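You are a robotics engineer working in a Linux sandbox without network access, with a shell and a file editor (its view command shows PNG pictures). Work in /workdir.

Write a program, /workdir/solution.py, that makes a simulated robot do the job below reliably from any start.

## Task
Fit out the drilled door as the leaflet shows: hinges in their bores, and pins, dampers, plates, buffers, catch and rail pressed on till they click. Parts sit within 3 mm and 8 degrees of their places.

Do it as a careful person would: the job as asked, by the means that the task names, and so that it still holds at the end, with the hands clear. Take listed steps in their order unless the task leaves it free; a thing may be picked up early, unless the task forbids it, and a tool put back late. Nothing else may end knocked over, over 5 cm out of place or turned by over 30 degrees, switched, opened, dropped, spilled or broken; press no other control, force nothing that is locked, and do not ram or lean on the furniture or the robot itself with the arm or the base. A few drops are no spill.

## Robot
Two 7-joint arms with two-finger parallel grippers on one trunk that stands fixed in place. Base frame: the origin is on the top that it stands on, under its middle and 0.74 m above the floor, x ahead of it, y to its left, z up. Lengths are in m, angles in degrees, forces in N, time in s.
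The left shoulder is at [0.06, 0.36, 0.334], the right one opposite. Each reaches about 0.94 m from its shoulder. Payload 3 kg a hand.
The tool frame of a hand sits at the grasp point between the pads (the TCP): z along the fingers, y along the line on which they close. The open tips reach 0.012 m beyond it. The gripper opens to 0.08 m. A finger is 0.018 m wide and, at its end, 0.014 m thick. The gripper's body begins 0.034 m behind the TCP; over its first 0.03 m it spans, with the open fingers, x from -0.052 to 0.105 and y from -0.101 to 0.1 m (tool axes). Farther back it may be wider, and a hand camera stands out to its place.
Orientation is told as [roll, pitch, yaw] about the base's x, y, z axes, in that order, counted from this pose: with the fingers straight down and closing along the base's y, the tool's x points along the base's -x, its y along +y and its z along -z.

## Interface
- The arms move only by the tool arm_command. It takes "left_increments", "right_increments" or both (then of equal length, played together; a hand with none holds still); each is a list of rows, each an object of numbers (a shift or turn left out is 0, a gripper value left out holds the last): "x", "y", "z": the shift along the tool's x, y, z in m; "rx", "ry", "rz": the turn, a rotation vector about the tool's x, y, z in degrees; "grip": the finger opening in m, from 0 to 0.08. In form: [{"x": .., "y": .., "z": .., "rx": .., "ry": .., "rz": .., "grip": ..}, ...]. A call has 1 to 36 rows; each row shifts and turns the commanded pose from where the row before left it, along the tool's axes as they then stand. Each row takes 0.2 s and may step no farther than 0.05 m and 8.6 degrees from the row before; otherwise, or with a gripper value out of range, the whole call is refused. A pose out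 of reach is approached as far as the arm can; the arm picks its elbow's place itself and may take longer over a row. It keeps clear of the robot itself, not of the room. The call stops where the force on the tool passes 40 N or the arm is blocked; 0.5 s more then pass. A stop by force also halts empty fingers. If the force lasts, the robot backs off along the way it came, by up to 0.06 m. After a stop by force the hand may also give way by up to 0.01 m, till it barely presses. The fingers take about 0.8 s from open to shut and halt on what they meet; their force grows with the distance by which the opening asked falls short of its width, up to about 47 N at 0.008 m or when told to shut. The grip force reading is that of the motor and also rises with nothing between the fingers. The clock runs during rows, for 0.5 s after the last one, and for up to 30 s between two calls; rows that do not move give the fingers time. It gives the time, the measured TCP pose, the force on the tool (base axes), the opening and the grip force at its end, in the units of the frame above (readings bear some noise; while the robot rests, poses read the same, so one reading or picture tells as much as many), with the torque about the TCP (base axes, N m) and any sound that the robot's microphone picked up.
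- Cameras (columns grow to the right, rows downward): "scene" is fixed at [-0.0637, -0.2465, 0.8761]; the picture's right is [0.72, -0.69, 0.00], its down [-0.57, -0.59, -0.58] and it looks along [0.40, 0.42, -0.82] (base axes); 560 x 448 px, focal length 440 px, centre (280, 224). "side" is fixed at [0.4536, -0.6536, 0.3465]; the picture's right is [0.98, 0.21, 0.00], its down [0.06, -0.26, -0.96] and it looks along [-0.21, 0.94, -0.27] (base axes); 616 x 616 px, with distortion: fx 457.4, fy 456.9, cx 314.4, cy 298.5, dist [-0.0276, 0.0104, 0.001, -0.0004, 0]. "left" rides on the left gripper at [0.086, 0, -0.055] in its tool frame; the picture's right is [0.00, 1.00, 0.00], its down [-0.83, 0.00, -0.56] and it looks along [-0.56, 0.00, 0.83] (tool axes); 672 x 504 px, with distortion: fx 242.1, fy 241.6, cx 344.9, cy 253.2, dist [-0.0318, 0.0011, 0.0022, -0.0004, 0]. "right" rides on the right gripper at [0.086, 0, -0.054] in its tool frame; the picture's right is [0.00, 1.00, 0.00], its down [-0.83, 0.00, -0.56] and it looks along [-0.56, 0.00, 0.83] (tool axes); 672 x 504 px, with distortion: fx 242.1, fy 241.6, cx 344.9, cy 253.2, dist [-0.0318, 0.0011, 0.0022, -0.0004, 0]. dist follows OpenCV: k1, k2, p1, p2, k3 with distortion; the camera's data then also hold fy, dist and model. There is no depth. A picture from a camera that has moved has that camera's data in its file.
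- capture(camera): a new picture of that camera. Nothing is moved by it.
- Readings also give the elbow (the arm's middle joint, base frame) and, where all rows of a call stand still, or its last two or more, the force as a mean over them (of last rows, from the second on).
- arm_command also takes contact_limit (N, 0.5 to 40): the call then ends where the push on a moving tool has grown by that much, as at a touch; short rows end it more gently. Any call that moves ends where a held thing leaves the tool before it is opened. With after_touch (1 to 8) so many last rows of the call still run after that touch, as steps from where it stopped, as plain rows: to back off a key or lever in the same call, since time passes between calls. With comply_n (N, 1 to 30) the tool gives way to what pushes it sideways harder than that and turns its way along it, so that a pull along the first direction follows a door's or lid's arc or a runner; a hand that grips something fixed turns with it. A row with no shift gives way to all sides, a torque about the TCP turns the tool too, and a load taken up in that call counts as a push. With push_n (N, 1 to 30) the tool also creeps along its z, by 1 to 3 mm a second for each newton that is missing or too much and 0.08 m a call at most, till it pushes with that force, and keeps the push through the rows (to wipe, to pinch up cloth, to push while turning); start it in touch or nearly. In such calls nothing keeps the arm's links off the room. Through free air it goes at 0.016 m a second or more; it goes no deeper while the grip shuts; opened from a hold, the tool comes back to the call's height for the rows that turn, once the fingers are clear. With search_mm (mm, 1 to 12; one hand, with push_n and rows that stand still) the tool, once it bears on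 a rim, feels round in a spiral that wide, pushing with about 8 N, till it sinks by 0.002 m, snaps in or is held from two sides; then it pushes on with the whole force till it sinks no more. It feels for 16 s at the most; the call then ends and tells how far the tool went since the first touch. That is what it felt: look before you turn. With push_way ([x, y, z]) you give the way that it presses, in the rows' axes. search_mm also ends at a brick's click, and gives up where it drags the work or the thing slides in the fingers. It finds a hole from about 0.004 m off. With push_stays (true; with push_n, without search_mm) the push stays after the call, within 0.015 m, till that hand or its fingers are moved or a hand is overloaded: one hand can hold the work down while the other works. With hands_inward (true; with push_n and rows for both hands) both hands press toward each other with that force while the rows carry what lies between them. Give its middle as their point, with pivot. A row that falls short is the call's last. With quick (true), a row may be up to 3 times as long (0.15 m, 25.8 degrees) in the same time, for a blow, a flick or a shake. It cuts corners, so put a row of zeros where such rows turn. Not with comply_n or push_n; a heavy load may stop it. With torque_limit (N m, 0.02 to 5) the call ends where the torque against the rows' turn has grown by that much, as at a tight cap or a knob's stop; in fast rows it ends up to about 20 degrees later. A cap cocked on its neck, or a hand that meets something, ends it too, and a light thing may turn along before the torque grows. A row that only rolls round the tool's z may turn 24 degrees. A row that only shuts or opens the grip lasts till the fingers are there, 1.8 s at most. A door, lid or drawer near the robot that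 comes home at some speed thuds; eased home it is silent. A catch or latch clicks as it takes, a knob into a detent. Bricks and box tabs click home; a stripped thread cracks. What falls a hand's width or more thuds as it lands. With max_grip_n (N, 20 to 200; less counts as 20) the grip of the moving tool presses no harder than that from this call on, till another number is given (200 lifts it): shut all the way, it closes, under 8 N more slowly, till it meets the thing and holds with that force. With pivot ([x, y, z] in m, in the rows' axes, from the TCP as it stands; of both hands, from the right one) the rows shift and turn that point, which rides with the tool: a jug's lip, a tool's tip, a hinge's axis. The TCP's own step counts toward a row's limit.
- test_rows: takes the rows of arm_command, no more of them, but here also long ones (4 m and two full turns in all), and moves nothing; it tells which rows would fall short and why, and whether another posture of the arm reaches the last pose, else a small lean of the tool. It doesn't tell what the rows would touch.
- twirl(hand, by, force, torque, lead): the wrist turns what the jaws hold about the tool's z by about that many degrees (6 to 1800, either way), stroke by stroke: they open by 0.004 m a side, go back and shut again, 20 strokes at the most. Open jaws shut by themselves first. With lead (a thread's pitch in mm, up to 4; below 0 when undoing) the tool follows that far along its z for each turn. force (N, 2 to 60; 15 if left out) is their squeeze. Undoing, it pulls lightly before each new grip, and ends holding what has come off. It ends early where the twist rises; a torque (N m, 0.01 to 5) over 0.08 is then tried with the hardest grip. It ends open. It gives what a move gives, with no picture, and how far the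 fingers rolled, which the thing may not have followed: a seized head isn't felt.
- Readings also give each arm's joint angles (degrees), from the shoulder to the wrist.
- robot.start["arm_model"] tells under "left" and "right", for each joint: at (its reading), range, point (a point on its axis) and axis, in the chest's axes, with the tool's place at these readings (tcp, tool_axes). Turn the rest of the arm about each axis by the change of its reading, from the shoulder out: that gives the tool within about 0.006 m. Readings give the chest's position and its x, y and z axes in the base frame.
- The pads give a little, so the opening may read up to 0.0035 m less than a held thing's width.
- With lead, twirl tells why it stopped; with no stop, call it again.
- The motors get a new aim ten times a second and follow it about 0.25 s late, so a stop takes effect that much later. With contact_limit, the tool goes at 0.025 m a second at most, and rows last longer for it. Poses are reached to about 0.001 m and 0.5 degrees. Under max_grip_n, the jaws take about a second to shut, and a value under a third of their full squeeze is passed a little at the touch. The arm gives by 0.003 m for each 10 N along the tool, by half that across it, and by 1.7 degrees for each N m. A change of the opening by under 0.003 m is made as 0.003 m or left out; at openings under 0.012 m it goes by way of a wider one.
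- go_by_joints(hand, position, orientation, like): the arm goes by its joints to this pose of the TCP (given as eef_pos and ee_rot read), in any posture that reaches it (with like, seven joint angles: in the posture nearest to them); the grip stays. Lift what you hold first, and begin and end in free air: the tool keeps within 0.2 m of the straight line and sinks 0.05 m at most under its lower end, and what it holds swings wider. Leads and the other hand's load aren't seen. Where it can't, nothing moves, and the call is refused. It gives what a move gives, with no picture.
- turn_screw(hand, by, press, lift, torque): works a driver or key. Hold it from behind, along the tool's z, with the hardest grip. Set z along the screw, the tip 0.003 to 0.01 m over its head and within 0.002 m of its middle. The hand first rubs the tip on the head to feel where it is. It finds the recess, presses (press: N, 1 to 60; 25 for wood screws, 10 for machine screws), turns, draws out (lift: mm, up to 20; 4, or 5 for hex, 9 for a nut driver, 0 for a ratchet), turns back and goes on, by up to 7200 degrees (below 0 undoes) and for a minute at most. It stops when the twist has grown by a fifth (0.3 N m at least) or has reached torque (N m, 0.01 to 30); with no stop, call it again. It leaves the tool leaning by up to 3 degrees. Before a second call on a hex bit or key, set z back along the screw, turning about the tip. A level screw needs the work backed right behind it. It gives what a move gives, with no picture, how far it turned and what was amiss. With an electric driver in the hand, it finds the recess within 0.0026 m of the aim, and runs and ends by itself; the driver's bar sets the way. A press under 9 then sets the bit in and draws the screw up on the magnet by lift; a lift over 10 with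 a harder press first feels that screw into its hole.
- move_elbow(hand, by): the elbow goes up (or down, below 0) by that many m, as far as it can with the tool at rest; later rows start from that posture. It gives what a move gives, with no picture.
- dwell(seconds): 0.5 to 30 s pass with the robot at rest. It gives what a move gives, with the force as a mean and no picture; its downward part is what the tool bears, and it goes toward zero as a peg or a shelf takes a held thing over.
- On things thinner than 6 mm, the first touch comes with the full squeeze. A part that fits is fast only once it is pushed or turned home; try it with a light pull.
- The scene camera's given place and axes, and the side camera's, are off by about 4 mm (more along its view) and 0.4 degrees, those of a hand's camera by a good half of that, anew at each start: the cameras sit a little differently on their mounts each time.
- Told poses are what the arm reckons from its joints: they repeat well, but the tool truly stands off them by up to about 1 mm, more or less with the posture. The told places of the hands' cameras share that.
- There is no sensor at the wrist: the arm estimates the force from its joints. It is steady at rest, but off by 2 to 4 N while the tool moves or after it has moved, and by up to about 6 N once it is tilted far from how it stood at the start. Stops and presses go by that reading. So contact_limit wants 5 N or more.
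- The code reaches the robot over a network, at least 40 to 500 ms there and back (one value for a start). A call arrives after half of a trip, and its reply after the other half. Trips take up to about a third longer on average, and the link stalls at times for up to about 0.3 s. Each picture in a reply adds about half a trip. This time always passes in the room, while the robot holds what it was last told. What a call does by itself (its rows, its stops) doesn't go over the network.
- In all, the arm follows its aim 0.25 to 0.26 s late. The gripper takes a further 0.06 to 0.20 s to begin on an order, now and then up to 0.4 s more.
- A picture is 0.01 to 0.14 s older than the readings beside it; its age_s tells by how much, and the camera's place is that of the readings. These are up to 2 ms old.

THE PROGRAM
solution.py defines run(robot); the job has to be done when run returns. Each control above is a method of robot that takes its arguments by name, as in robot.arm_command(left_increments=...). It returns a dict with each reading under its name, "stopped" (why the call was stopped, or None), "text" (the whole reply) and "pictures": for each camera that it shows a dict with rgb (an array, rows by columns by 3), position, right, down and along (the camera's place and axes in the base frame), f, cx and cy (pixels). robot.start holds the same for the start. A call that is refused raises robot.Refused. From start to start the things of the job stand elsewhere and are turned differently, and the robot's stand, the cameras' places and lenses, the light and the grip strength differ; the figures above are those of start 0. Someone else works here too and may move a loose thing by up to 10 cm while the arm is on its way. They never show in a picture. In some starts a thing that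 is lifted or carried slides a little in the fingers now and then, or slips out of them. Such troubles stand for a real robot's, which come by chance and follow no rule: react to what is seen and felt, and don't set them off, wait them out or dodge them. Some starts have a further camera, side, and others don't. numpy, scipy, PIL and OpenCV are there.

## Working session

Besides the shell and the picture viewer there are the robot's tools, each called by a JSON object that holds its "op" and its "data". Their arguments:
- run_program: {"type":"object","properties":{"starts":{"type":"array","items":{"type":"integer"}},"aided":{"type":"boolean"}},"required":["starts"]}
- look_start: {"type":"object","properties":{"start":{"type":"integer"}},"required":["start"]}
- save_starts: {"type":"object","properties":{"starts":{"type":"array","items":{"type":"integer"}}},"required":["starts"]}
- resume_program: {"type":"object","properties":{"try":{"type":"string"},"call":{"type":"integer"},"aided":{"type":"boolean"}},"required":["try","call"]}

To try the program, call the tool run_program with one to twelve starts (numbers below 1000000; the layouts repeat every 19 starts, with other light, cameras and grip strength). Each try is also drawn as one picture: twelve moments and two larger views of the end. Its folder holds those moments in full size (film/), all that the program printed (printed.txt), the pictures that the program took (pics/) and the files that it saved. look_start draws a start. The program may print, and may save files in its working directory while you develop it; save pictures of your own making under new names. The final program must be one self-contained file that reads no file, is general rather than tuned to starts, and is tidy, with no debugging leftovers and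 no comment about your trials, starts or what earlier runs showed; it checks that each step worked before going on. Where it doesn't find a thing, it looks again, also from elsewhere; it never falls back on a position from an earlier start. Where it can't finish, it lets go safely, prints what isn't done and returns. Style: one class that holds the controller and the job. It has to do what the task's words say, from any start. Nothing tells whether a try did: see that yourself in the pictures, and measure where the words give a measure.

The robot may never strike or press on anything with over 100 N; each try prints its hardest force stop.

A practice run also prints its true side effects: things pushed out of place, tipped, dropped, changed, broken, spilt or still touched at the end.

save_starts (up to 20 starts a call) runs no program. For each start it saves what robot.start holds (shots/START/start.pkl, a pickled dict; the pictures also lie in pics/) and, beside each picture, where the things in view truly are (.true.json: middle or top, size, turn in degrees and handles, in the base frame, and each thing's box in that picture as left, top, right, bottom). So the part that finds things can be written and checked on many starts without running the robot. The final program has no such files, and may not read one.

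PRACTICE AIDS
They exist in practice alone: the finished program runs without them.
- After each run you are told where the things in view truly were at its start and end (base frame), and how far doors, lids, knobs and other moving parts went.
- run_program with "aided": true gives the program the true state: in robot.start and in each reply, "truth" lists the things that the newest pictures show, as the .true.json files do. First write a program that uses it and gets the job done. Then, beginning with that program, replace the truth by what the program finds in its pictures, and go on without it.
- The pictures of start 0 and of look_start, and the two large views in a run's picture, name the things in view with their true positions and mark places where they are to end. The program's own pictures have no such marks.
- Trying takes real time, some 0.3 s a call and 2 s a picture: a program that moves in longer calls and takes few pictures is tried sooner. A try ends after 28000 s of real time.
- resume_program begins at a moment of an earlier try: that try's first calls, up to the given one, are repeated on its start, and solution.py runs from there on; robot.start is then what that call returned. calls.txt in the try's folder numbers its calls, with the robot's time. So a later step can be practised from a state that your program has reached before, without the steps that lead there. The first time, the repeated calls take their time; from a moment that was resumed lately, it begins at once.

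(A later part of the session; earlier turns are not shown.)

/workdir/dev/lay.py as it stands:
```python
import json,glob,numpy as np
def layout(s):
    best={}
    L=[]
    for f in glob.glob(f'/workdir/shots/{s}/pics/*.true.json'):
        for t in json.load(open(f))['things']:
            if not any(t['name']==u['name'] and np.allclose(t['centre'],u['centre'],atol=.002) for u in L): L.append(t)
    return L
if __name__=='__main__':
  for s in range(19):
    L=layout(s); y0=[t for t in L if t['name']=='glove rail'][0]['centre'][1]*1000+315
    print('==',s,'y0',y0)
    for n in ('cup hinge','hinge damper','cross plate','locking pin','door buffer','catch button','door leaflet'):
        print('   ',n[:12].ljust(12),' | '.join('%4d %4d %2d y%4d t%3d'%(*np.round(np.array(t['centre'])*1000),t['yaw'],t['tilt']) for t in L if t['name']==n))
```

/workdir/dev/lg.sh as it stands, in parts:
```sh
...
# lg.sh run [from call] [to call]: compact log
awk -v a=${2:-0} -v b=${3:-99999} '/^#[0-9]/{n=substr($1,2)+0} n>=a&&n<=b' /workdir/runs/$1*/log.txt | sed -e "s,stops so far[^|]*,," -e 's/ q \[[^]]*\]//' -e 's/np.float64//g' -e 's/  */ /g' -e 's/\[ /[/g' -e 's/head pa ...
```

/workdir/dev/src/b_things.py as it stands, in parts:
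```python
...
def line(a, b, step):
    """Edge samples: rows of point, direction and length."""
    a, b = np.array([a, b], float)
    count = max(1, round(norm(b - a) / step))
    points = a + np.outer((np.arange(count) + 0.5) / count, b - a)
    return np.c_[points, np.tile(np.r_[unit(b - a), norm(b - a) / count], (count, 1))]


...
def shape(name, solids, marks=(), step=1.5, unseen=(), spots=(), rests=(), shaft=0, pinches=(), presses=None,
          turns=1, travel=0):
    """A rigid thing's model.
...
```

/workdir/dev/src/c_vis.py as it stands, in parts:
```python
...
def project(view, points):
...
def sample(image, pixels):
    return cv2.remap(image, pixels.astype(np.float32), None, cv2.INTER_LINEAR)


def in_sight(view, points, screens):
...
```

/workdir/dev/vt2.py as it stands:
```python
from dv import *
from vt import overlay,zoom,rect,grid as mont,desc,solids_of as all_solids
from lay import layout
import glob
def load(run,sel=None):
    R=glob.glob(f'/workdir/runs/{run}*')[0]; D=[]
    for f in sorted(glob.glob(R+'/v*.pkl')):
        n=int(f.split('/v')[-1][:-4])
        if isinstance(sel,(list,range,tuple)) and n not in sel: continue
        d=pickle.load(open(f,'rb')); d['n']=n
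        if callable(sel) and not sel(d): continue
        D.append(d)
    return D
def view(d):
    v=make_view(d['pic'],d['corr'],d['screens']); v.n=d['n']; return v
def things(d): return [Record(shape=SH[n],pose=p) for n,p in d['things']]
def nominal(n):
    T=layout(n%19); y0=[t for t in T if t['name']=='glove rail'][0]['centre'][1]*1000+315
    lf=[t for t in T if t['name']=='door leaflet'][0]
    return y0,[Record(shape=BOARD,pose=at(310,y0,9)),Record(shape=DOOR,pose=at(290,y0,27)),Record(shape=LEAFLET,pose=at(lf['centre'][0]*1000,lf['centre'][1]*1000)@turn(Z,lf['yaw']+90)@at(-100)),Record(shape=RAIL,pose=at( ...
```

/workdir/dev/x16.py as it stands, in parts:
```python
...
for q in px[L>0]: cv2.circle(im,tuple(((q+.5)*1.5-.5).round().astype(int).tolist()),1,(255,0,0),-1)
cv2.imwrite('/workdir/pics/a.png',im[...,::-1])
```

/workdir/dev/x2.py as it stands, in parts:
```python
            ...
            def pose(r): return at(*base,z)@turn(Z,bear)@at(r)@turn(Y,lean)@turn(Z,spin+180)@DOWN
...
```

{"op": "run_program", "data": {"starts": [68,81,82,83,84,85,86,87,88,89,90,91], "aided": true}}

```text
start 68: the program ran to its end; ended at 3895 s after 1567 calls; force stops 0; side effects: soft close1 on the floor; picture: runs/031_start68/film.png
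truly, at the start (base frame, m): cup hinge middle [0.39, 0.564, 0.044], turned -12.0 degrees; cup hinge middle [0.325, 0.445, 0.044], turned -90.0 degrees; hinge damper middle [0.325, 0.598, 0.011], turned 173.0 degrees; cross plate middle [0.222, 0.482, 0.021], turned 107.0 degrees; hinge damper middle [0.127, 0.534, 0.011], turned -100.0 degrees; cross plate middle [0.229, 0.573, 0.021], turned 50.0 degrees; locking pin middle [0.195, -0.045, 0.024], turned -90.0 degrees; locking pin middle [0.164, -0.088, 0.015], turned 64.0 degrees; locking pin middle [0.287, -0.045, 0.024], turned -90.0 degrees; locking pin middle [0.271, -0.088, 0.015], turned 65.0 degrees; door buffer middle [0.271, -0.165, 0.016], turned 172.0 degrees; door buffer middle [0.449, -0.075, 0.016], turned 85.0 degrees; catch button middle [0.156, -0.178, 0.02], turned -30.0 degrees; glove rail middle [0.31, -0.12, 0.04], turned 0.0 degrees; door leaflet middle [0.565, 0.195, 0.133], turned -90.0 degrees; green kit board middle [0.31, 0.195, 0.013], turned -90.0 degrees
truly, at the end (base frame, m): cup hinge middle [0.377, 0.09, 0.05], turned -90.0 degrees; cup hinge middle [0.378, 0.301, 0.05], turned -89.0 degrees; hinge damper middle [0.38, 0.301, 0.048], turned -90.0 degrees; cross plate middle [0.222, 0.482, 0.021], turned 107.0 degrees; hinge damper middle [0.815, 1.083, -0.729], turned -158.0 degrees; cross plate middle [0.229, 0.573, 0.021], turned 50.0 degrees; locking pin middle [0.372, 0.115, 0.028], turned 94.0 degrees; locking pin middle [0.372, 0.067, 0.028], turned 47.0 degrees; locking pin middle [0.372, 0.325, 0.028], turned -44.0 degrees; locking pin middle [0.372, 0.277, 0.028], turned 94.0 degrees; door buffer middle [0.269, -0.167, 0.016], turned -140.0 degrees; door buffer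 middle [0.449, -0.072, 0.016], turned 92.0 degrees; catch button middle [0.156, -0.178, 0.02], turned -30.0 degrees; glove rail middle [0.31, -0.12, 0.04], turned 0.0 degrees; chopstick middle [0.176, -0.57, 0.002], turned -90.0 degrees; chopstick middle [0.16, -0.57, 0.002], turned -90.0 degrees
Trying again: no free way for the left arm
Trying again: the damper has slipped away
Trying again: no damper within reach
Trying again: no damper within reach
Trying again: no damper within reach
Trying again: no damper within reach
Trying again: no damper within reach
Trying again: no damper within reach
Trying again: no damper within reach
Trying again: no damper within reach
Trying again: no damper within reach
Trying again: no damper within reach
Trying again: no damper within reach
Trying again: no damper within reach
Trying again: no damper within reach
Trying again: no damper within reach
Trying again: no damper within reach
Trying again: no damper within reach
Trying again: no damper within reach
Trying again: no damper within reach
Trying again: no damper within reach
Trying again: no damper within reach
Trying again: no damper within reach
Trying again: no damper within reach
Trying again: no damper within reach
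Trying again: no damper within reach
Trying again: no damper within reach
Trying again: no damper within reach
Trying again: no damper within reach
Trying again: no damper within reach
Trying again: no damper within reach
Stopped: the damper cannot be brought home
Not fitted: damper, plate, plate, buffer, buffer, catch, rail

start 81: the program ran to its end; ended at 1736 s after 873 calls; force stops 0; side effects: none; picture: runs/031_start81/film.png
truly, at the start (base frame, m): cup hinge middle [0.211, 0.521, 0.044], turned -74.0 degrees; cup hinge middle [0.327, 0.482, 0.044], turned 89.0 degrees; hinge damper middle [0.574, 0.454, 0.011], turned -99.0 degrees; cross plate middle [0.236, 0.44, 0.021], turned -90.0 degrees; hinge damper middle [0.274, 0.641, 0.011], turned 169.0 degrees; cross plate middle [0.447, 0.569, 0.021], turned -76.0 degrees; locking pin middle [0.342, -0.074, 0.015], turned 124.0 degrees; locking pin middle [0.326, -0.02, 0.015], turned 26.0 degrees; locking pin middle [0.184, -0.072, 0.015], turned 98.0 degrees; locking pin middle [0.141, -0.101, 0.006], turned -141.0 degrees; door buffer middle [0.385, -0.173, 0.016], turned 165.0 degrees; door buffer middle [0.437, -0.148, 0.016], turned 84.0 degrees; catch button middle [0.326, -0.2, 0.011], turned 151.0 degrees; glove rail middle [0.31, -0.12, 0.04], turned 0.0 degrees; door leaflet middle [0.576, 0.205, 0.133], turned -92.0 degrees
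truly, at the end (base frame, m): cup hinge middle [0.38, 0.09, 0.05], turned -89.0 degrees; cup hinge middle [0.38, 0.3, 0.05], turned -91.0 degrees; hinge damper middle [0.382, 0.3, 0.048], turned -91.0 degrees; cross plate middle [0.39, 0.3, 0.071], turned -90.0 degrees; cross plate middle [0.391, 0.091, 0.071], turned -89.0 degrees; locking pin middle [0.373, 0.276, 0.029], turned 116.0 degrees; locking pin middle [0.373, 0.324, 0.028], turned -65.0 degrees; locking pin middle [0.373, 0.066, 0.028], turned 83.0 degrees; locking pin middle [0.373, 0.114, 0.028], turned 41.0 degrees; door buffer middle [0.202, 0.04, 0.028], turned 171.0 degrees; door buffer middle [0.201, 0.35, 0.028], turned -166.0 degrees; catch button middle [0.203, 0.195, 0.026], turned -30.0 degrees; glove rail middle [0.266, 0.195, 0.042], turned -90.0 degrees; chopstick middle [0.176, -0.57, 0.002], turned -90.0 degrees; chopstick middle [0.16, -0.57, 0.002], turned -90.0 degrees; spoon middle [0.12, -0.569, 0.003], turned -90.0 degrees
Trying again: no free way for the left arm
The door is fitted out.

start 82: the program ran to its end; ended at 2646 s after 1328 calls; force stops 4, the hardest at 41 N; side effects: none; picture: runs/031_start82/film.png
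truly, at the start (base frame, m): cup hinge middle [0.405, 0.538, 0.016], turned -14.0 degrees; cup hinge middle [0.325, 0.345, 0.044], turned -90.0 degrees; hinge damper middle [0.513, 0.381, 0.011], turned 145.0 degrees; cross plate middle [0.236, 0.34, 0.021], turned -90.0 degrees; hinge damper middle [0.27, 0.403, 0.02], turned 114.0 degrees; cross plate middle [0.226, 0.488, 0.017], turned -75.0 degrees; locking pin middle [0.328, -0.173, 0.015], turned 74.0 degrees; locking pin middle [0.176, -0.188, 0.015], turned -169.0 degrees; locking pin middle [0.287, -0.145, 0.024], turned -90.0 degrees; locking pin middle [0.238, -0.186, 0.015], turned 52.0 degrees; door buffer middle [0.525, -0.14, 0.007], turned 159.0 degrees; door buffer middle [0.431, 0.03, 0.016], turned 43.0 degrees; catch button middle [0.188, -0.253, 0.02], turned 134.0 degrees; glove rail middle [0.31, -0.22, 0.04], turned 0.0 degrees; door leaflet middle [0.587, 0.126, 0.133], turned -90.0 degrees; drilled door middle [0.29, 0.095, 0.018], turned -90.0 degrees
truly, at the end (base frame, m): cup hinge middle [0.38, -0.01, 0.05], turned -90.0 degrees; cup hinge middle [0.38, 0.2, 0.05], turned -90.0 degrees; hinge damper middle [0.383, -0.01, 0.048], turned -90.0 degrees; cross plate middle [0.391, -0.01, 0.071], turned -90.0 degrees; hinge damper middle [0.382, 0.2, 0.048], turned -90.0 degrees; cross plate middle [0.391, 0.2, 0.071], turned -90.0 degrees; locking pin middle [0.373, 0.224, 0.028], turned -123.0 degrees; locking pin middle [0.373, 0.014, 0.029], turned -134.0 degrees; locking pin middle [0.373, 0.176, 0.028], turned 1.0 degrees; locking pin middle [0.373, -0.034, 0.028], turned 154.0 degrees; door buffer middle [0.202, -0.06, 0.028], turned -148.0 degrees; door buffer middle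 [0.202, 0.25, 0.028], turned 46.0 degrees; catch button middle [0.204, 0.095, 0.026], turned -1.0 degrees; glove rail middle [0.267, 0.095, 0.042], turned -90.0 degrees; chopstick middle [0.176, -0.67, 0.002], turned -90.0 degrees; chopstick middle [0.16, -0.67, 0.002], turned -90.0 degrees
Trying again: the pin has been moved
Trying again: the pin does not click
Trying again: the pin does not click
Trying again: the fingers do not close on the pin
Trying again: the pin is not where it was
Trying again: the fingers do not close on the pin
Trying again: the fingers do not close on the pin
Trying again: the fingers do not close on the pin
Trying again: the pin has been moved
Trying again: the fingers do not close on the pin
Trying again: the fingers do not close on the pin
Trying again: the fingers do not close on the pin
Trying again: the pin has slipped away
Trying again: no pin within reach
Trying again: the plate has slipped away
Trying again: the plate does not click
Trying again: the fingers do not close on the buffer
The door is fitted out.

start 83: the program ran to its end; ended at 1506 s after 836 calls; force stops 0; side effects: none; picture: runs/031_start83/film.png
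truly, at the start (base frame, m): cup hinge middle [0.404, 0.327, 0.044], turned 18.0 degrees; cup hinge middle [0.325, 0.295, 0.044], turned -90.0 degrees; hinge damper middle [0.243, 0.498, 0.011], turned -132.0 degrees; cross plate middle [0.236, 0.29, 0.021], turned -90.0 degrees; hinge damper middle [0.462, 0.422, 0.02], turned -67.0 degrees; cross plate middle [0.278, 0.361, 0.021], turned -23.0 degrees; locking pin middle [0.195, -0.195, 0.024], turned -90.0 degrees; locking pin middle [0.223, -0.236, 0.015], turned 18.0 degrees; locking pin middle [0.258, -0.243, 0.015], turned 80.0 degrees; locking pin middle [0.352, -0.169, 0.015], turned -7.0 degrees; door buffer middle [0.35, -0.313, 0.016], turned 38.0 degrees; door buffer middle [0.487, -0.211, 0.007], turned -129.0 degrees; catch button middle [0.398, -0.312, 0.02], turned -179.0 degrees; glove rail middle [0.31, -0.27, 0.04], turned 0.0 degrees; door leaflet middle [0.576, 0.057, 0.133], turned -89.0 degrees; drilled door middle [0.29, 0.045, 0.018], turned -90.0 degrees
truly, at the end (base frame, m): cup hinge middle [0.378, -0.059, 0.05], turned -89.0 degrees; cup hinge middle [0.378, 0.151, 0.05], turned -89.0 degrees; hinge damper middle [0.381, 0.151, 0.048], turned -89.0 degrees; cross plate middle [0.389, -0.059, 0.071], turned -89.0 degrees; hinge damper middle [0.381, -0.059, 0.048], turned -89.0 degrees; cross plate middle [0.39, 0.151, 0.071], turned -89.0 degrees; locking pin middle [0.372, -0.083, 0.028], turned -163.0 degrees; locking pin middle [0.371, 0.127, 0.029], turned 76.0 degrees; locking pin middle [0.372, -0.035, 0.028], turned -41.0 degrees; locking pin middle [0.371, 0.175, 0.029], turned -43.0 degrees; door buffer middle [0.2, 0.2, 0.028], turned 22.0 degrees; door buffer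 middle [0.201, -0.11, 0.028], turned 128.0 degrees; catch button middle [0.202, 0.045, 0.026], turned -89.0 degrees; glove rail middle [0.265, 0.045, 0.042], turned -90.0 degrees; chopstick middle [0.176, -0.72, 0.002], turned -90.0 degrees; chopstick middle [0.16, -0.72, 0.002], turned -90.0 degrees
The door is fitted out.

start 84: the program ran to its end; ended at 1579 s after 899 calls; force stops 0; side effects: none; picture: runs/031_start84/film.png
truly, at the start (base frame, m): cup hinge middle [0.383, 0.437, 0.044], turned 33.0 degrees; cup hinge middle [0.325, 0.345, 0.044], turned -90.0 degrees; hinge damper middle [0.434, 0.265, 0.02], turned -25.0 degrees; cross plate middle [0.236, 0.34, 0.021], turned -90.0 degrees; hinge damper middle [0.258, 0.534, 0.011], turned 84.0 degrees; cross plate middle [0.21, 0.454, 0.021], turned -123.0 degrees; locking pin middle [0.164, -0.19, 0.015], turned 173.0 degrees; locking pin middle [0.348, -0.187, 0.015], turned -72.0 degrees; locking pin middle [0.234, -0.181, 0.015], turned 34.0 degrees; locking pin middle [0.325, -0.117, 0.015], turned -174.0 degrees; door buffer middle [0.432, -0.007, 0.016], turned -20.0 degrees; door buffer middle [0.275, -0.277, 0.016], turned -159.0 degrees; catch button middle [0.351, -0.307, 0.011], turned 56.0 degrees; glove rail middle [0.31, -0.22, 0.04], turned 0.0 degrees; door leaflet middle [0.587, 0.091, 0.133], turned -90.0 degrees; drilled door middle [0.29, 0.095, 0.018], turned -90.0 degrees
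truly, at the end (base frame, m): cup hinge middle [0.378, -0.01, 0.05], turned -90.0 degrees; cup hinge middle [0.379, 0.2, 0.05], turned -90.0 degrees; hinge damper middle [0.381, 0.2, 0.048], turned -89.0 degrees; cross plate middle [0.389, -0.01, 0.071], turned -91.0 degrees; hinge damper middle [0.381, -0.01, 0.048], turned -90.0 degrees; cross plate middle [0.389, 0.2, 0.071], turned -90.0 degrees; locking pin middle [0.372, -0.034, 0.028], turned 78.0 degrees; locking pin middle [0.372, 0.224, 0.028], turned -75.0 degrees; locking pin middle [0.372, 0.014, 0.028], turned -34.0 degrees; locking pin middle [0.372, 0.176, 0.028], turned 126.0 degrees; door buffer middle [0.2, 0.25, 0.028], turned 80.0 degrees; door buffer middle [0.2, -0.06, 0.028], turned 97.0 degrees; catch button middle [0.202, 0.095, 0.026], turned -111.0 degrees; glove rail middle [0.265, 0.095, 0.042], turned -90.0 degrees; chopstick middle [0.176, -0.67, 0.002], turned -90.0 degrees; chopstick middle [0.16, -0.67, 0.002], turned -90.0 degrees
Trying again: no free way for the left arm
The door is fitted out.

start 85: the program ran to its end; ended at 1793 s after 935 calls; force stops 0; side effects: none; picture: runs/031_start85/film.png
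truly, at the start (base frame, m): cup hinge middle [0.198, 0.598, 0.038], turned 166.0 degrees; cup hinge middle [0.34, 0.444, 0.044], turned -86.0 degrees; hinge damper middle [0.454, 0.473, 0.02], turned 126.0 degrees; cross plate middle [0.236, 0.44, 0.021], turned -90.0 degrees; hinge damper middle [0.434, 0.527, 0.02], turned -47.0 degrees; cross plate middle [0.353, 0.669, 0.012], turned 48.0 degrees; locking pin middle [0.235, -0.088, 0.015], turned 143.0 degrees; locking pin middle [0.241, -0.045, 0.024], turned -90.0 degrees; locking pin middle [0.338, -0.004, 0.015], turned 50.0 degrees; locking pin middle [0.345, -0.079, 0.015], turned 99.0 degrees; door buffer middle [0.29, -0.234, 0.007], turned 167.0 degrees; door buffer middle [0.142, -0.133, 0.007], turned 113.0 degrees; catch button middle [0.42, -0.165, 0.02], turned 161.0 degrees; glove rail middle [0.31, -0.12, 0.04], turned 0.0 degrees; door leaflet middle [0.565, 0.195, 0.133], turned -90.0 degrees; green kit board middle [0.31, 0.195, 0.013], turned -90.0 degrees
truly, at the end (base frame, m): cup hinge middle [0.379, 0.091, 0.05], turned -90.0 degrees; cup hinge middle [0.379, 0.3, 0.05], turned -90.0 degrees; hinge damper middle [0.381, 0.091, 0.048], turned -90.0 degrees; cross plate middle [0.39, 0.3, 0.071], turned -89.0 degrees; hinge damper middle [0.381, 0.3, 0.048], turned -89.0 degrees; cross plate middle [0.39, 0.091, 0.071], turned -91.0 degrees; locking pin middle [0.372, 0.067, 0.029], turned 93.0 degrees; locking pin middle [0.372, 0.115, 0.028], turned -44.0 degrees; locking pin middle [0.372, 0.325, 0.028], turned -151.0 degrees; locking pin middle [0.372, 0.277, 0.028], turned 52.0 degrees; door buffer middle [0.201, 0.041, 0.028], turned -98.0 degrees; door buffer middle [0.201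, 0.351, 0.028], turned -140.0 degrees; catch button middle [0.203, 0.196, 0.026], turned -169.0 degrees; glove rail middle [0.266, 0.196, 0.042], turned -90.0 degrees; chopstick middle [0.176, -0.57, 0.002], turned -90.0 degrees; chopstick middle [0.16, -0.57, 0.002], turned -90.0 degrees
Trying again: the damper has slipped away
Trying again: the fingers do not close on the buffer
The door is fitted out.

start 86: the program ran to its end; ended at 1412 s after 799 calls; force stops 0; side effects: none; picture: runs/031_start86/film.png
truly, at the start (base frame, m): cup hinge middle [0.375, 0.514, 0.035], turned 60.0 degrees; cup hinge middle [0.325, 0.345, 0.044], turned -90.0 degrees; hinge damper middle [0.2, 0.422, 0.02], turned 31.0 degrees; cross plate middle [0.236, 0.34, 0.021], turned -90.0 degrees; hinge damper middle [0.101, 0.506, 0.011], turned 104.0 degrees; cross plate middle [0.4, 0.365, 0.021], turned -127.0 degrees; locking pin middle [0.177, -0.173, 0.015], turned -9.0 degrees; locking pin middle [0.351, -0.118, 0.015], turned -67.0 degrees; locking pin middle [0.208, -0.174, 0.015], turned -51.0 degrees; locking pin middle [0.324, -0.168, 0.015], turned -9.0 degrees; door buffer middle [0.453, -0.17, 0.016], turned -166.0 degrees; door buffer middle [0.504, -0.207, 0.007], turned 158.0 degrees; catch button middle [0.439, -0.093, 0.02], turned 108.0 degrees; glove rail middle [0.31, -0.22, 0.04], turned 0.0 degrees; door leaflet middle [0.572, 0.11, 0.133], turned -92.0 degrees; green kit board middle [0.31, 0.095, 0.013], turned -90.0 degrees
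truly, at the end (base frame, m): cup hinge middle [0.379, 0.199, 0.05], turned -90.0 degrees; cup hinge middle [0.379, -0.01, 0.05], turned -90.0 degrees; hinge damper middle [0.382, -0.01, 0.048], turned -90.0 degrees; cross plate middle [0.39, -0.01, 0.071], turned -90.0 degrees; hinge damper middle [0.382, 0.199, 0.048], turned -89.0 degrees; cross plate middle [0.39, 0.199, 0.071], turned -90.0 degrees; locking pin middle [0.373, 0.175, 0.028], turned 100.0 degrees; locking pin middle [0.373, 0.223, 0.028], turned -84.0 degrees; locking pin middle [0.372, 0.013, 0.028], turned -76.0 degrees; locking pin middle [0.372, -0.035, 0.028], turned 44.0 degrees; door buffer middle [0.201, -0.06, 0.028], turned 41.0 degrees; door buffer middle [0.201, 0.25, 0.028], turned 127.0 degrees; catch button middle [0.203, 0.095, 0.026], turned -152.0 degrees; glove rail middle [0.266, 0.095, 0.042], turned -90.0 degrees; chopstick middle [0.176, -0.67, 0.002], turned -90.0 degrees; chopstick middle [0.16, -0.67, 0.002], turned -90.0 degrees
The door is fitted out.

start 87: the program ran to its end; ended at 1628 s after 984 calls; force stops 2, the hardest at 43 N; side effects: none; picture: runs/031_start87/film.png
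truly, at the start (base frame, m): cup hinge middle [0.39, 0.564, 0.044], turned -12.0 degrees; cup hinge middle [0.325, 0.445, 0.044], turned -90.0 degrees; hinge damper middle [0.325, 0.598, 0.011], turned 173.0 degrees; cross plate middle [0.222, 0.482, 0.021], turned 107.0 degrees; hinge damper middle [0.127, 0.534, 0.011], turned -100.0 degrees; cross plate middle [0.229, 0.573, 0.021], turned 50.0 degrees; locking pin middle [0.195, -0.045, 0.024], turned -90.0 degrees; locking pin middle [0.164, -0.088, 0.015], turned 64.0 degrees; locking pin middle [0.287, -0.045, 0.024], turned -90.0 degrees; locking pin middle [0.271, -0.088, 0.015], turned 65.0 degrees; door buffer middle [0.271, -0.165, 0.016], turned 172.0 degrees; door buffer middle [0.449, -0.075, 0.016], turned 85.0 degrees; catch button middle [0.156, -0.178, 0.02], turned -30.0 degrees; glove rail middle [0.31, -0.12, 0.04], turned 0.0 degrees; door leaflet middle [0.565, 0.195, 0.133], turned -90.0 degrees; green kit board middle [0.31, 0.195, 0.013], turned -90.0 degrees
truly, at the end (base frame, m): cup hinge middle [0.379, 0.302, 0.05], turned -90.0 degrees; cup hinge middle [0.38, 0.091, 0.05], turned -90.0 degrees; hinge damper middle [0.381, 0.302, 0.048], turned -90.0 degrees; cross plate middle [0.392, 0.091, 0.071], turned -90.0 degrees; hinge damper middle [0.383, 0.091, 0.048], turned -90.0 degrees; cross plate middle [0.389, 0.302, 0.071], turned -90.0 degrees; locking pin middle [0.373, 0.325, 0.028], turned -60.0 degrees; locking pin middle [0.373, 0.067, 0.029], turned 60.0 degrees; locking pin middle [0.373, 0.277, 0.028], turned 108.0 degrees; locking pin middle [0.373, 0.115, 0.029], turned 61.0 degrees; door buffer middle [0.201, 0.041, 0.028], turned 55.0 degrees; door buffer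 middle [0.201, 0.351, 0.028], turned 152.0 degrees; catch button middle [0.203, 0.196, 0.026], turned 89.0 degrees; glove rail middle [0.266, 0.196, 0.042], turned -90.0 degrees; chopstick middle [0.176, -0.57, 0.002], turned -90.0 degrees; chopstick middle [0.16, -0.57, 0.002], turned -90.0 degrees
Trying again: the pin does not click
Trying again: no free way for the left arm
Trying again: no free way for the left arm
Trying again: no free way for the left arm
Trying again: the hands cannot meet
Trying again: the damper has slipped away
Trying again: the hands cannot meet
Trying again: the hands cannot meet
The door is fitted out.

start 88: the program ran to its end; ended at 1639 s after 983 calls; force stops 2, the hardest at 42 N; side effects: none; picture: runs/031_start88/film.png
truly, at the start (base frame, m): cup hinge middle [0.322, 0.498, 0.038], turned 146.0 degrees; cup hinge middle [0.322, 0.373, 0.044], turned -5.0 degrees; hinge damper middle [0.495, 0.428, 0.011], turned 93.0 degrees; cross plate middle [0.236, 0.34, 0.021], turned -90.0 degrees; hinge damper middle [0.487, 0.513, 0.011], turned -8.0 degrees; cross plate middle [0.409, 0.365, 0.021], turned 23.0 degrees; locking pin middle [0.235, -0.19, 0.015], turned 120.0 degrees; locking pin middle [0.159, -0.173, 0.015], turned 21.0 degrees; locking pin middle [0.309, -0.179, 0.015], turned 25.0 degrees; locking pin middle [0.201, -0.175, 0.015], turned 36.0 degrees; door buffer middle [0.158, -0.269, 0.016], turned 58.0 degrees; door buffer middle [0.481, -0.221, 0.01], turned 34.0 degrees; catch button middle [0.478, -0.176, 0.011], turned -46.0 degrees; glove rail middle [0.31, -0.22, 0.04], turned 0.0 degrees; door leaflet middle [0.576, 0.093, 0.133], turned -89.0 degrees; drilled door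 middle [0.29, 0.095, 0.018], turned -90.0 degrees
truly, at the end (base frame, m): cup hinge middle [0.38, 0.2, 0.05], turned -90.0 degrees; cup hinge middle [0.379, -0.01, 0.05], turned -90.0 degrees; hinge damper middle [0.381, -0.01, 0.048], turned -90.0 degrees; cross plate middle [0.389, -0.01, 0.071], turned -90.0 degrees; hinge damper middle [0.382, 0.2, 0.048], turned -90.0 degrees; cross plate middle [0.39, 0.2, 0.071], turned -90.0 degrees; locking pin middle [0.373, 0.176, 0.028], turned 70.0 degrees; locking pin middle [0.373, 0.224, 0.028], turned -62.0 degrees; locking pin middle [0.372, -0.034, 0.028], turned 56.0 degrees; locking pin middle [0.373, 0.014, 0.028], turned -46.0 degrees; door buffer middle [0.201, -0.06, 0.028], turned 45.0 degrees; door buffer middle [0.201, 0.25, 0.028], turned -5.0 degrees; catch button middle [0.203, 0.095, 0.026], turned 27.0 degrees; glove rail middle [0.266, 0.095, 0.042], turned -90.0 degrees; chopstick middle [0.176, -0.67, 0.002], turned -90.0 degrees; chopstick middle [0.16, -0.67, 0.002], turned -90.0 degrees
Trying again: the hinge has slipped away
Trying again: the pin has slipped away
Trying again: the pin does not click
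Trying again: no free way for the left arm
Trying again: the buffer has slipped away
The door is fitted out.

start 89: the program ran to its end; ended at 1658 s after 848 calls; force stops 0; side effects: none; picture: runs/031_start89/film.png
truly, at the start (base frame, m): cup hinge middle [0.188, 0.564, 0.044], turned -162.0 degrees; cup hinge middle [0.325, 0.445, 0.044], turned -90.0 degrees; hinge damper middle [0.366, 0.508, 0.02], turned -76.0 degrees; cross plate middle [0.236, 0.44, 0.021], turned -90.0 degrees; hinge damper middle [0.473, 0.504, 0.017], turned -104.0 degrees; cross plate middle [0.485, 0.618, 0.012], turned 167.0 degrees; locking pin middle [0.348, -0.018, 0.015], turned -82.0 degrees; locking pin middle [0.063, 0.068, 0.006], turned -69.0 degrees; locking pin middle [0.287, -0.045, 0.024], turned -90.0 degrees; locking pin middle [0.349, -0.078, 0.015], turned 154.0 degrees; door buffer middle [0.441, 0.114, 0.016], turned 131.0 degrees; door buffer middle [0.405, -0.084, 0.016], turned 82.0 degrees; catch button middle [0.148, -0.143, 0.011], turned 52.0 degrees; glove rail middle [0.31, -0.12, 0.04], turned 0.0 degrees; door leaflet middle [0.565, 0.195, 0.133], turned -90.0 degrees; green kit board middle [0.31, 0.195, 0.013], turned -90.0 degrees
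truly, at the end (base frame, m): cup hinge middle [0.378, 0.09, 0.05], turned -90.0 degrees; cup hinge middle [0.38, 0.3, 0.05], turned -90.0 degrees; hinge damper middle [0.382, 0.3, 0.048], turned -90.0 degrees; cross plate middle [0.391, 0.3, 0.071], turned -90.0 degrees; hinge damper middle [0.381, 0.09, 0.048], turned -90.0 degrees; cross plate middle [0.389, 0.09, 0.071], turned -89.0 degrees; locking pin middle [0.372, 0.066, 0.028], turned 81.0 degrees; locking pin middle [0.372, 0.324, 0.029], turned -156.0 degrees; locking pin middle [0.372, 0.276, 0.029], turned 105.0 degrees; locking pin middle [0.372, 0.114, 0.028], turned -105.0 degrees; door buffer middle [0.201, 0.04, 0.028], turned 113.0 degrees; door buffer middle [0.201, 0.35, 0.028], turned 72.0 degrees; catch button middle [0.203, 0.195, 0.026], turned -175.0 degrees; glove rail middle [0.266, 0.195, 0.042], turned -90.0 degrees; chopstick middle [0.176, -0.57, 0.002], turned -90.0 degrees; chopstick middle [0.16, -0.57, 0.002], turned -90.0 degrees
Trying again: no free way for the left arm
Trying again: no free way for the right arm
The door is fitted out.

start 90: the program ran to its end; ended at 1528 s after 910 calls; force stops 0; side effects: none; picture: runs/031_start90/film.png
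truly, at the start (base frame, m): cup hinge middle [0.298, 0.512, 0.016], turned 60.0 degrees; cup hinge middle [0.34, 0.35, 0.044], turned -116.0 degrees; hinge damper middle [0.287, 0.423, 0.02], turned 66.0 degrees; cross plate middle [0.236, 0.34, 0.021], turned -90.0 degrees; hinge damper middle [0.274, 0.487, 0.016], turned -157.0 degrees; cross plate middle [0.461, 0.378, 0.021], turned -87.0 degrees; locking pin middle [0.273, -0.174, 0.015], turned -9.0 degrees; locking pin middle [0.302, -0.174, 0.015], turned 150.0 degrees; locking pin middle [0.24, -0.184, 0.015], turned 126.0 degrees; locking pin middle [0.33, -0.17, 0.015], turned 93.0 degrees; door buffer middle [0.443, -0.118, 0.016], turned -154.0 degrees; door buffer middle [0.343, -0.262, 0.016], turned -171.0 degrees; catch button middle [0.2, -0.281, 0.02], turned 34.0 degrees; glove rail middle [0.31, -0.22, 0.04], turned 0.0 degrees; door leaflet middle [0.573, 0.072, 0.133], turned -88.0 degrees; green kit board middle [0.31, 0.095, 0.013], turned -90.0 degrees
truly, at the end (base frame, m): cup hinge middle [0.38, -0.011, 0.05], turned -89.0 degrees; cup hinge middle [0.379, 0.2, 0.05], turned -89.0 degrees; hinge damper middle [0.381, 0.2, 0.048], turned -89.0 degrees; cross plate middle [0.39, 0.2, 0.071], turned -88.0 degrees; hinge damper middle [0.382, -0.01, 0.048], turned -89.0 degrees; cross plate middle [0.391, -0.01, 0.071], turned -89.0 degrees; locking pin middle [0.372, 0.176, 0.028], turned 84.0 degrees; locking pin middle [0.373, 0.014, 0.028], turned -68.0 degrees; locking pin middle [0.372, 0.224, 0.028], turned -81.0 degrees; locking pin middle [0.373, -0.034, 0.028], turned 46.0 degrees; door buffer middle [0.201, 0.25, 0.028], turned 118.0 degrees; door buffer middle [0.201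, -0.06, 0.028], turned -156.0 degrees; catch button middle [0.203, 0.095, 0.026], turned -84.0 degrees; glove rail middle [0.266, 0.095, 0.042], turned -90.0 degrees; chopstick middle [0.176, -0.67, 0.002], turned -90.0 degrees; chopstick middle [0.16, -0.67, 0.002], turned -90.0 degrees
Trying again: no place to look from
Trying again: no free way for the left arm
The door is fitted out.

start 91: the program ran to its end; ended at 1517 s after 910 calls; force stops 0; side effects: none; picture: runs/031_start91/film.png
truly, at the start (base frame, m): cup hinge middle [0.385, 0.535, 0.035], turned -35.0 degrees; cup hinge middle [0.325, 0.345, 0.044], turned -90.0 degrees; hinge damper middle [0.149, 0.449, 0.018], turned -48.0 degrees; cross plate middle [0.222, 0.383, 0.021], turned 121.0 degrees; hinge damper middle [0.505, 0.361, 0.011], turned 107.0 degrees; cross plate middle [0.245, 0.476, 0.021], turned -137.0 degrees; locking pin middle [0.224, -0.172, 0.015], turned 127.0 degrees; locking pin middle [0.292, -0.174, 0.015], turned 170.0 degrees; locking pin middle [0.287, -0.145, 0.024], turned -90.0 degrees; locking pin middle [0.343, -0.19, 0.015], turned 101.0 degrees; door buffer middle [0.508, -0.152, 0.007], turned 42.0 degrees; door buffer middle [0.425, -0.042, 0.016], turned 124.0 degrees; catch button middle [0.261, -0.278, 0.02], turned -55.0 degrees; glove rail middle [0.31, -0.22, 0.04], turned 0.0 degrees; door leaflet middle [0.583, 0.097, 0.133], turned -90.0 degrees; green kit board middle [0.31, 0.095, 0.013], turned -90.0 degrees
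truly, at the end (base frame, m): cup hinge middle [0.377, -0.01, 0.05], turned -90.0 degrees; cup hinge middle [0.376, 0.2, 0.05], turned -90.0 degrees; hinge damper middle [0.379, 0.2, 0.048], turned -91.0 degrees; cross plate middle [0.388, -0.01, 0.071], turned -90.0 degrees; hinge damper middle [0.38, -0.01, 0.048], turned -90.0 degrees; cross plate middle [0.387, 0.2, 0.071], turned -90.0 degrees; locking pin middle [0.371, 0.014, 0.028], turned -105.0 degrees; locking pin middle [0.371, -0.034, 0.028], turned 1.0 degrees; locking pin middle [0.37, 0.176, 0.028], turned 29.0 degrees; door buffer middle [0.2, -0.061, 0.028], turned -138.0 degrees; door buffer middle [0.198, 0.249, 0.028], turned 105.0 degrees; catch button middle [0.201, 0.094, 0.026], turned 177.0 degrees; glove rail middle [0.264, 0.095, 0.042], turned -90.0 degrees; chopstick middle [0.176, -0.67, 0.002], turned -90.0 degrees; chopstick middle [0.16, -0.67, 0.002], turned -90.0 degrees; spoon middle [0.12, -0.669, 0.003], turned -90.0 degrees
truly, parts that move: brown pizza box right front ear turns from 90 (shut) to 0 (open) degrees: -0 at the start, -0 to -0 on the way, -0 at the end; brown pizza box right side turns from 90 (shut) to 0 (open) degrees: 0 at the start, 0 to 0 on the way, 0 at the end
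Trying again: the damper has slipped away
Trying again: no free way for the left arm
Trying again: no free way for the left arm
The door is fitted out.
```

```bash
cd /workdir/dev; cp -r src src_031; grep -n "slipped" ../runs/031_start68/log.txt; n=$(grep -B3 "slipped" ../runs/031_start68/log.txt | grep -o "^#[0-9]*" | tail -1 | tr -d '#'); echo $n; awk -v a=$((n-22)) -v b=$((n+1)) '/^#[0-9]/{n=substr($1,2)+0} n>=a&&n<=b' ../runs/031_start68/log.txt | sed -e 's/  */ /g' -e 's/np.float64//g' | grep -v CHECKPOINT | cut -c1-330
```

```text
566:    SETBACK the damper has slipped away
404
#382 t726 w1120 L J err [-0.4 -0.3 -0.6] dq 7 -> [216. 830.5 276.4] [ 17.6 49.9 -104.5] F [ 3.4 2.2 -1.8] gap 79.9 q [-4, -10, -84, 157, -48, -27, -152] 
#383 t728 w1122 L J err [-0.6 0.2 0.3] dq 4 -> [118.3 880.1 279.7] [ 48.9 24.4 -37.9] F [ 1.4 1.5 -2.2] gap 79.9 q [-3, -16, -84, 157, -5, -26, -138] 
#384 t730 w1123 L J err [-0.6 0. -0.1] dq 6 -> [ 33.4 838.6 213.9] [ 40. -10.5 7.5] F [ 0.4 2.3 -1.5] gap 79.9 q [-2, -21, -84, 159, 40, -25, -125] 
#385 t733 w1125 L J err [-0.5 0.2 -0.5] dq 2 -> [ 33.2 723.4 136.9] [ 4.8 -20.9 63.8] F [-0.1 2.8 -0.8] gap 79.9 q [1, -27, -83, 159, 93, -24, -119] 
#386 t735 w1126 L J err [-0. 0.2 -0.2] dq 0 -> [124.6 593.9 123.6] [-18.9 6.6 112.2] F [ 0. 0.6 -0.4] gap 79.9 q [4, -36, -84, 160, 139, -25, -110] 
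 view 82 fetch/inspect/examine/close_views
 inspect damper damper 81.9 0.01 [125.6 534.2 10.9]
 TRUTH damper [127. 534. 11.] yaw -100.0 tilt 90 mine-true [-1.4 0.2 -0.1] my tilt 90 yaw -189
 plans damper [('l', 'M', 23.7), ('l', 'P', 20.5), ('l', 'P', 24.1), ('l', 'M', 24.2)]
#388 t740 w1135 L [0 0 0] x1 [29.0] -> [124.6 593.6 123.6] [-18.9 6.6 112.1] F [ 0. 0.6 -0.2] gap 28.8 q [4, -36, -84, 160, 139, -25, -110] 
#389 t743 w1137 L J err [ 0.3 0.4 -0.4] dq 3 -> [ 36.1 776.2 195.7] [ 7.3 -29.2 79.1] F [ 0.2 1. -2.1] gap 28.8 q [-5, -19, -71, 155, 89, -25, -95] 
#390 t745 w1138 L J err [0.1 0.1 0.1] dq 3 -> [129.2 897.9 321.7] [ 49. -32. 22.4] F [-0.4 2.1 -3.3] gap 28.8 q [-12, -7, -60, 151, 36, -29, -79] 
#391 t747 w1140 L J err [ 0.2 -0.1 -0.3] dq 2 -> [232.8 875.4 309.9] [ 53.6 -19.9 -9.5] F [-0.6 1.3 -2.6] gap 28.8 q [-14, -4, -62, 154, -11, -28, -64] 
#392 t749 w1141 L J err [-0.2 0.2 -0.3] dq 3 -> [294.1 775.1 239.5] [ 44.2 -8.8 -36.5] F [ 1. 2.1 -2.1] gap 28.8 q [-16, -1, -62, 157, -57, -27, -50] 
#393 t751 w1142 L J err [-0.4 -0.2 -0.3] dq 4 -> [260. 638.9 155.8] [ 26.2 -4.6 -62.2] F [ 1.6 0.7 -0.8] gap 28.8 q [-19, 2, -64, 160, -103, -26, -36] 
#394 t753 w1144 L J err [-0.3 0.1 -0.2] dq 4 -> [137.4 531.3 108. ] [ 6.3 -7.8 -86.9] F [ 2.1 -0.7 0.5] gap 28.8 q [-23, 6, -63, 162, -150, -25, -21] 
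#395 t754 w1145 L [ 16.6 -14.7 50.6] x4 -> [126.6 538.3 54.2] [ 0. -15.3 -99.2] F [ 0.8 -0.2 1.4] gap 28.8 q [-37, 26, -45, 155, -139, -28, -40] 
 view 83 fill_seats/fetch/take/approach
 refit damper [ 0.2 -0.2 0.2] [-0.2 0.1 -0.4] 106.22 192.19
#397 t756 w1147 L [ 0.3 -0. 20.5] x2 -> [125.4 533.1 34.2] [ 0. -15.2 -99.7] F [0.9 1. 1.4] gap 28.8 q [-43, 29, -40, 155, -134, -25, -46] 
#398 t758 w1148 L [ 0.2 0.3 13.8] x7 {'contact_limit': 6} -> [124.7 529.7 21.3] [ 0. -15.2 -99.6] F [1.5 0.8 1.4] gap 28.8 q [-47, 30, -36, 156, -131, -22, -50] 
 reached [-0.1 -0.4 -0.4] [-0.1 -0. 0. ]
#399 t759 w1150 L [0 0 0] x1 [0.0] -> [124.6 529.8 21.2] [ 0. -15.1 -99.6] F [1.5 0.7 1.6] gap 21.8 q [-47, 30, -36, 156, -131, -22, -50] 
#400 t762 w1156 L [-14.6 -0. -54.1] x12 -> [124.2 530.1 76.6] [ 0. -15.1 -99.6] F [ 0.8 -0.9 -1.4] gap 21.8 q [-30, 22, -51, 156, -144, -30, -35] 
 view 84 fill_seats/hand_over/sight_load
 load damper 1 [63. 57.9 53.9] [-0.2 -1.4 0.4] 0 [0. 0.7 0.6] [ 1.3 -0.2 0.6]
#402 t765 w1161 L [ 13.3 24.4 -40.5] x4 -> [148.3 549.9 115.9] [ 13.1 -6.2 -84.9] F [ 1.2 -1.3 -0.2] gap 21.8 q [-35, 4, -58, 163, -140, -26, -35] 
#403 t766 w1164 L J err [-0.3 -0.4 0. ] dq 4 -> [147.6 549. 140.9] [ 12.9 -6.5 -84.8] F [ 1.8 -0.2 -0.9] gap 21.8 q [-32, -4, -56, 160, -157, -28, -12] 
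#404 t769 w1169 L J err [-0.6 -0. -0.2] dq 1 -> [245.7 715. 183.2] [ 26.8 27.9 -52.7] F [ 0.9 -0.2 -2.8] gap 0.0 q [-16, -18, -55, 160, -115, 20, -24] heard: thud | stopped (left hand): the held thing left the tool; the commanded pose is now the measured one
 SETBACK the damper has slipped away
#405 t771 w1171 L [0 0 0] x1 [80.0] -> [245.6 715. 183.1] [ 26.8 27.9 -52.8] F [ 0.7 0.1 -3. ] gap 79.9 q [-16, -18, -55, 160, -115, 20, -24] heard: thud, thud
```

```bash
cd /workdir/dev; for f in ../runs/0{27,29,30,31}_start*/log.txt; do grep -B2 "SETBACK.*slipped" $f | grep "^#[0-9]" | tail -5 | grep -E "gap 0\.[0-9]|gap -" | sed -e 's/  */ /g' -e 's/\[ /[/g' -e 's/ F \[[^]]*\]//' -e 's/ q \[[^]]*\]//' -e 's/stops so far[^|]*|//' -e 's/ w[0-9]* / /' | cut -c1-170 | sed "s|^|$(basename $(dirname $f)) |"; done
```

```text
027_start49 #624 t1112 L [1.6 -0.3 -52.8] x3 -> [267. -166.9 97.2] [-0.3 1.7 -83.9] gap 0.0  stopped in row 3 (left hand): the held thing left the tool; the commanded pose is now the
027_start56 #669 t1287 L J err [10.6 2.9 5.9] dq 8 -> [340.6 52.9 175.9] [-14. -40.6 -71.6] gap 0.0  stopped (left hand): the held thing left the tool; the commanded pose is now the 
027_start56 #959 t1824 R J err [0.7 -0.1 -0. ] dq 3 -> [202.1 96.7 142.1] [0. 0.1 75.5] gap 0.0 heard: thud |  stopped (right hand): the held thing left the tool; the commanded pose 
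027_start56 #1053 t2013 L J err [1.2 -5.7 0.5] dq 2 -> [280.3 79.5 139.1] [-17.1 0.1 -88.7] gap 0.0  stopped (left hand): the held thing left the tool; the commanded pose is now the 
027_start60 #672 t1192 L J err [-25.4 -18.2 29.7] dq 39 -> [161.1 21.3 146.7] [-12.7 6.1 -88.1] gap 0.0 heard: thud | stopped (left hand): the held thing left the tool; the commanded
027_start60 #894 t1567 R [-4.1 -3.5 7.1] x1 -> [267.1 -98.6 91.8] [22.3 29.5 101.8] gap 0.0 stopped in row 1 (right hand): the held thing left the tool; the commanded pose is now the
027_start79 #364 t717 R [-6.6 -5.8 53. ] x4 -> [322.8 -104.8 67.5] [0.1 -11.3 -161.7] gap 0.0 stopped in row 4 (right hand): the held thing left the tool; the commanded pose is now t
029_start62 #208 t452 R J err [5.1 77.5 1. ] dq 67 -> [264.6 151.8 176.7] [11. -7.8 17.1] gap 0.0 heard: thud | stopped (right hand): the held thing left the tool; the commanded pose
029_start62 #325 t684 R J err [3.2 8.3 -6.7] dq 15 -> [316.1 105.7 216.2] [4.4 -36.9 49.9] gap 0.0 heard: thud | stopped (right hand): the held thing left the tool; the commanded pos
029_start67 #557 t1094 L J err [0.5 0.4 0.4] dq 2 -> [163.7 500. 128.7] [-3.4 58.6 43.6] gap 0.0 heard: thud | stopped (left hand): the held thing left the tool; the commanded pose i
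029_start67 #737 t1427 R [7.1 17.3 -51.3] x3 -> [514.2 -226.8 86.1] [0.1 0. 157.6] gap 0.0 stopped in row 3 (right hand): the held thing left the tool; the commanded pose is now the 
029_start75 #316 t709 R J err [0.6 -1. 1.1] dq 2 -> [353.6 170.6 119.5] [0.4 -0.2 -105.7] gap 0.0  stopped (right hand): the held thing left the tool; the commanded pose is now the m
029_start75 #783 t1718 L [-0.1 -0.2 -30. ] x7 -> [322.1 85.6 71.6] [-0.3 -0.1 130.2] gap 0.0  stopped in row 7 (left hand): the held thing left the tool; the commanded pose is now th
030_start68 #250 t501 R [5.9 -0.1 -29.4] x7 -> [271.7 -85. 51.5] [0. 11.4 100.5] gap 0.0  stopped in row 7 (right hand): the held thing left the tool; the commanded pose is now the m
030_start68 #497 t957 L J err [3.8 106. -46.5] dq 54 -> [396.3 435.4 181.1] [-25.6 23.6 -34.1] gap 0.0 heard: thud |  stopped (left hand): the held thing left the tool; the commanded
030_start70 #157 t320 R J err [-37.4 -14.1 -9.9] dq 5 -> [272.7 181.6 123. ] [4.2 16.3 2. ] gap 0.0 stopped (right hand): the held thing left the tool; the commanded pose is now the 
030_start73 #153 t290 L [-7.6 21.6 -63.4] x4 -> [563.5 453.9 107.1] [0.4 1.2 23.2] gap 0.0 stopped in row 4 (left hand): the held thing left the tool; the commanded pose is now the m
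031_start68 #404 t769 L J err [-0.6 -0. -0.2] dq 1 -> [245.7 715. 183.2] [26.8 27.9 -52.7] gap 0.0 heard: thud | stopped (left hand): the held thing left the tool; the commanded pose
031_start82 #591 t1242 L J err [-21.5 -32.4 4.5] dq 34 -> [301. 78.7 198.1] [-54.1 57. -16.3] gap 0.0 heard: thud |  stopped (left hand): the held thing left the tool; the commanded 
031_start82 #918 t1886 L [30.2 -9.4 -56.4] x4 -> [261.5 351.1 110. ] [12.7 -0.8 179.8] gap 0.0  stopped in row 4 (left hand): the held thing left the tool; the commanded pose is now 
031_start85 #526 t1044 L [12.1 -7.8 -23.7] x2 -> [462.9 472.3 112.2] [-0.2 14.9 125.8] gap 0.0 stopped in row 2 (left hand): the held thing left the tool; the commanded pose is now t
031_start87 #564 t984 L J err [-48.6 103.5 65.5] dq 22 -> [332.9 187.7 181.4] [-4.8 -45.1 121.6] gap 0.0 heard: thud |  stopped (left hand): the held thing left the tool; the command
031_start88 #90 t199 L [9.7 1.8 -55.5] x3 -> [345.1 383.9 155.3] [0.1 29.8 -5.1] gap 0.0 stopped in row 3 (left hand): the held thing left the tool; the commanded pose is now the mea
031_start88 #479 t828 R J err [-15.5 -24.4 -66.3] dq 51 -> [328.1 87.6 103.5] [4.9 2.6 147. ] gap 0.0  stopped (right hand): the held thing left the tool; the commanded pose is now t
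031_start88 #838 t1408 L J err [17.1 -98.5 39.6] dq 34 -> [323.8 -16.5 146.9] [0.3 0.9 -48.6] gap 0.0 heard: thud |  stopped (left hand): the held thing left the tool; the commanded 
031_start91 #441 t743 L [-14.5 0.1 -54.1] x12 -> [505.4 361. 64.9] [0.1 -15. -74. ] gap 0.0 stopped in row 10 (left hand): the held thing left the tool; the commanded pose is now the
```

```bash
cd /workdir/dev; cat > x24.py <<'E'
from vt2 import *
D=load('031_start68',lambda d:'survey' in d['tag'])[:60]
P=np.stack(np.meshgrid(np.arange(-300,1100,3.),np.arange(1400,-900,-3.),[0.],indexing='ij'),-1)[::-1,:,0]
acc=np.zeros(P.shape); W=np.zeros(P.shape[:2])+1e-9
for d in D:
    v=view(d); px=project(v,P); ok=in_sight(v,P.reshape(-1,3),()).reshape(W.shape)&(((P-v.pose[:3,3])@v.pose[:3,2])>30)
    way=v.pose[:3,3]-P; w=ok*(way[...,2]/(way**2).sum(2))**4*1e10
    acc+=sample(v.rgb,px)*w[...,None]; W+=w
im=(acc/W[...,None]).clip(0,255).astype(np.uint8); im=cv2.resize(im,None,fx=1.4,fy=1.4)
def uv(x,y): return int((1400-y)/3*1.4),int((1098-x)/3*1.4)
for x in range(-200,1100,200): cv2.line(im,uv(x,1400),uv(x,1370),(255,255,0),1); cv2.putText(im,str(x),uv(x,1360),0,.4,(255,255,0))
for y in range(-800,1400,200): cv2.line(im,uv(1098,y),uv(1070,y),(255,255,0),1); cv2.putText(im,str(y),uv(1040,y+20),0,.4,(255,255,0))
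cv2.circle(im,uv(246,715),6,(255,0,0),2)
cv2.imwrite('/workdir/pics/a.png',im[...,::-1]); print(len(D),im.shape)
E
python3 x24.py
```

```text
60 (654, 1074, 3)
```

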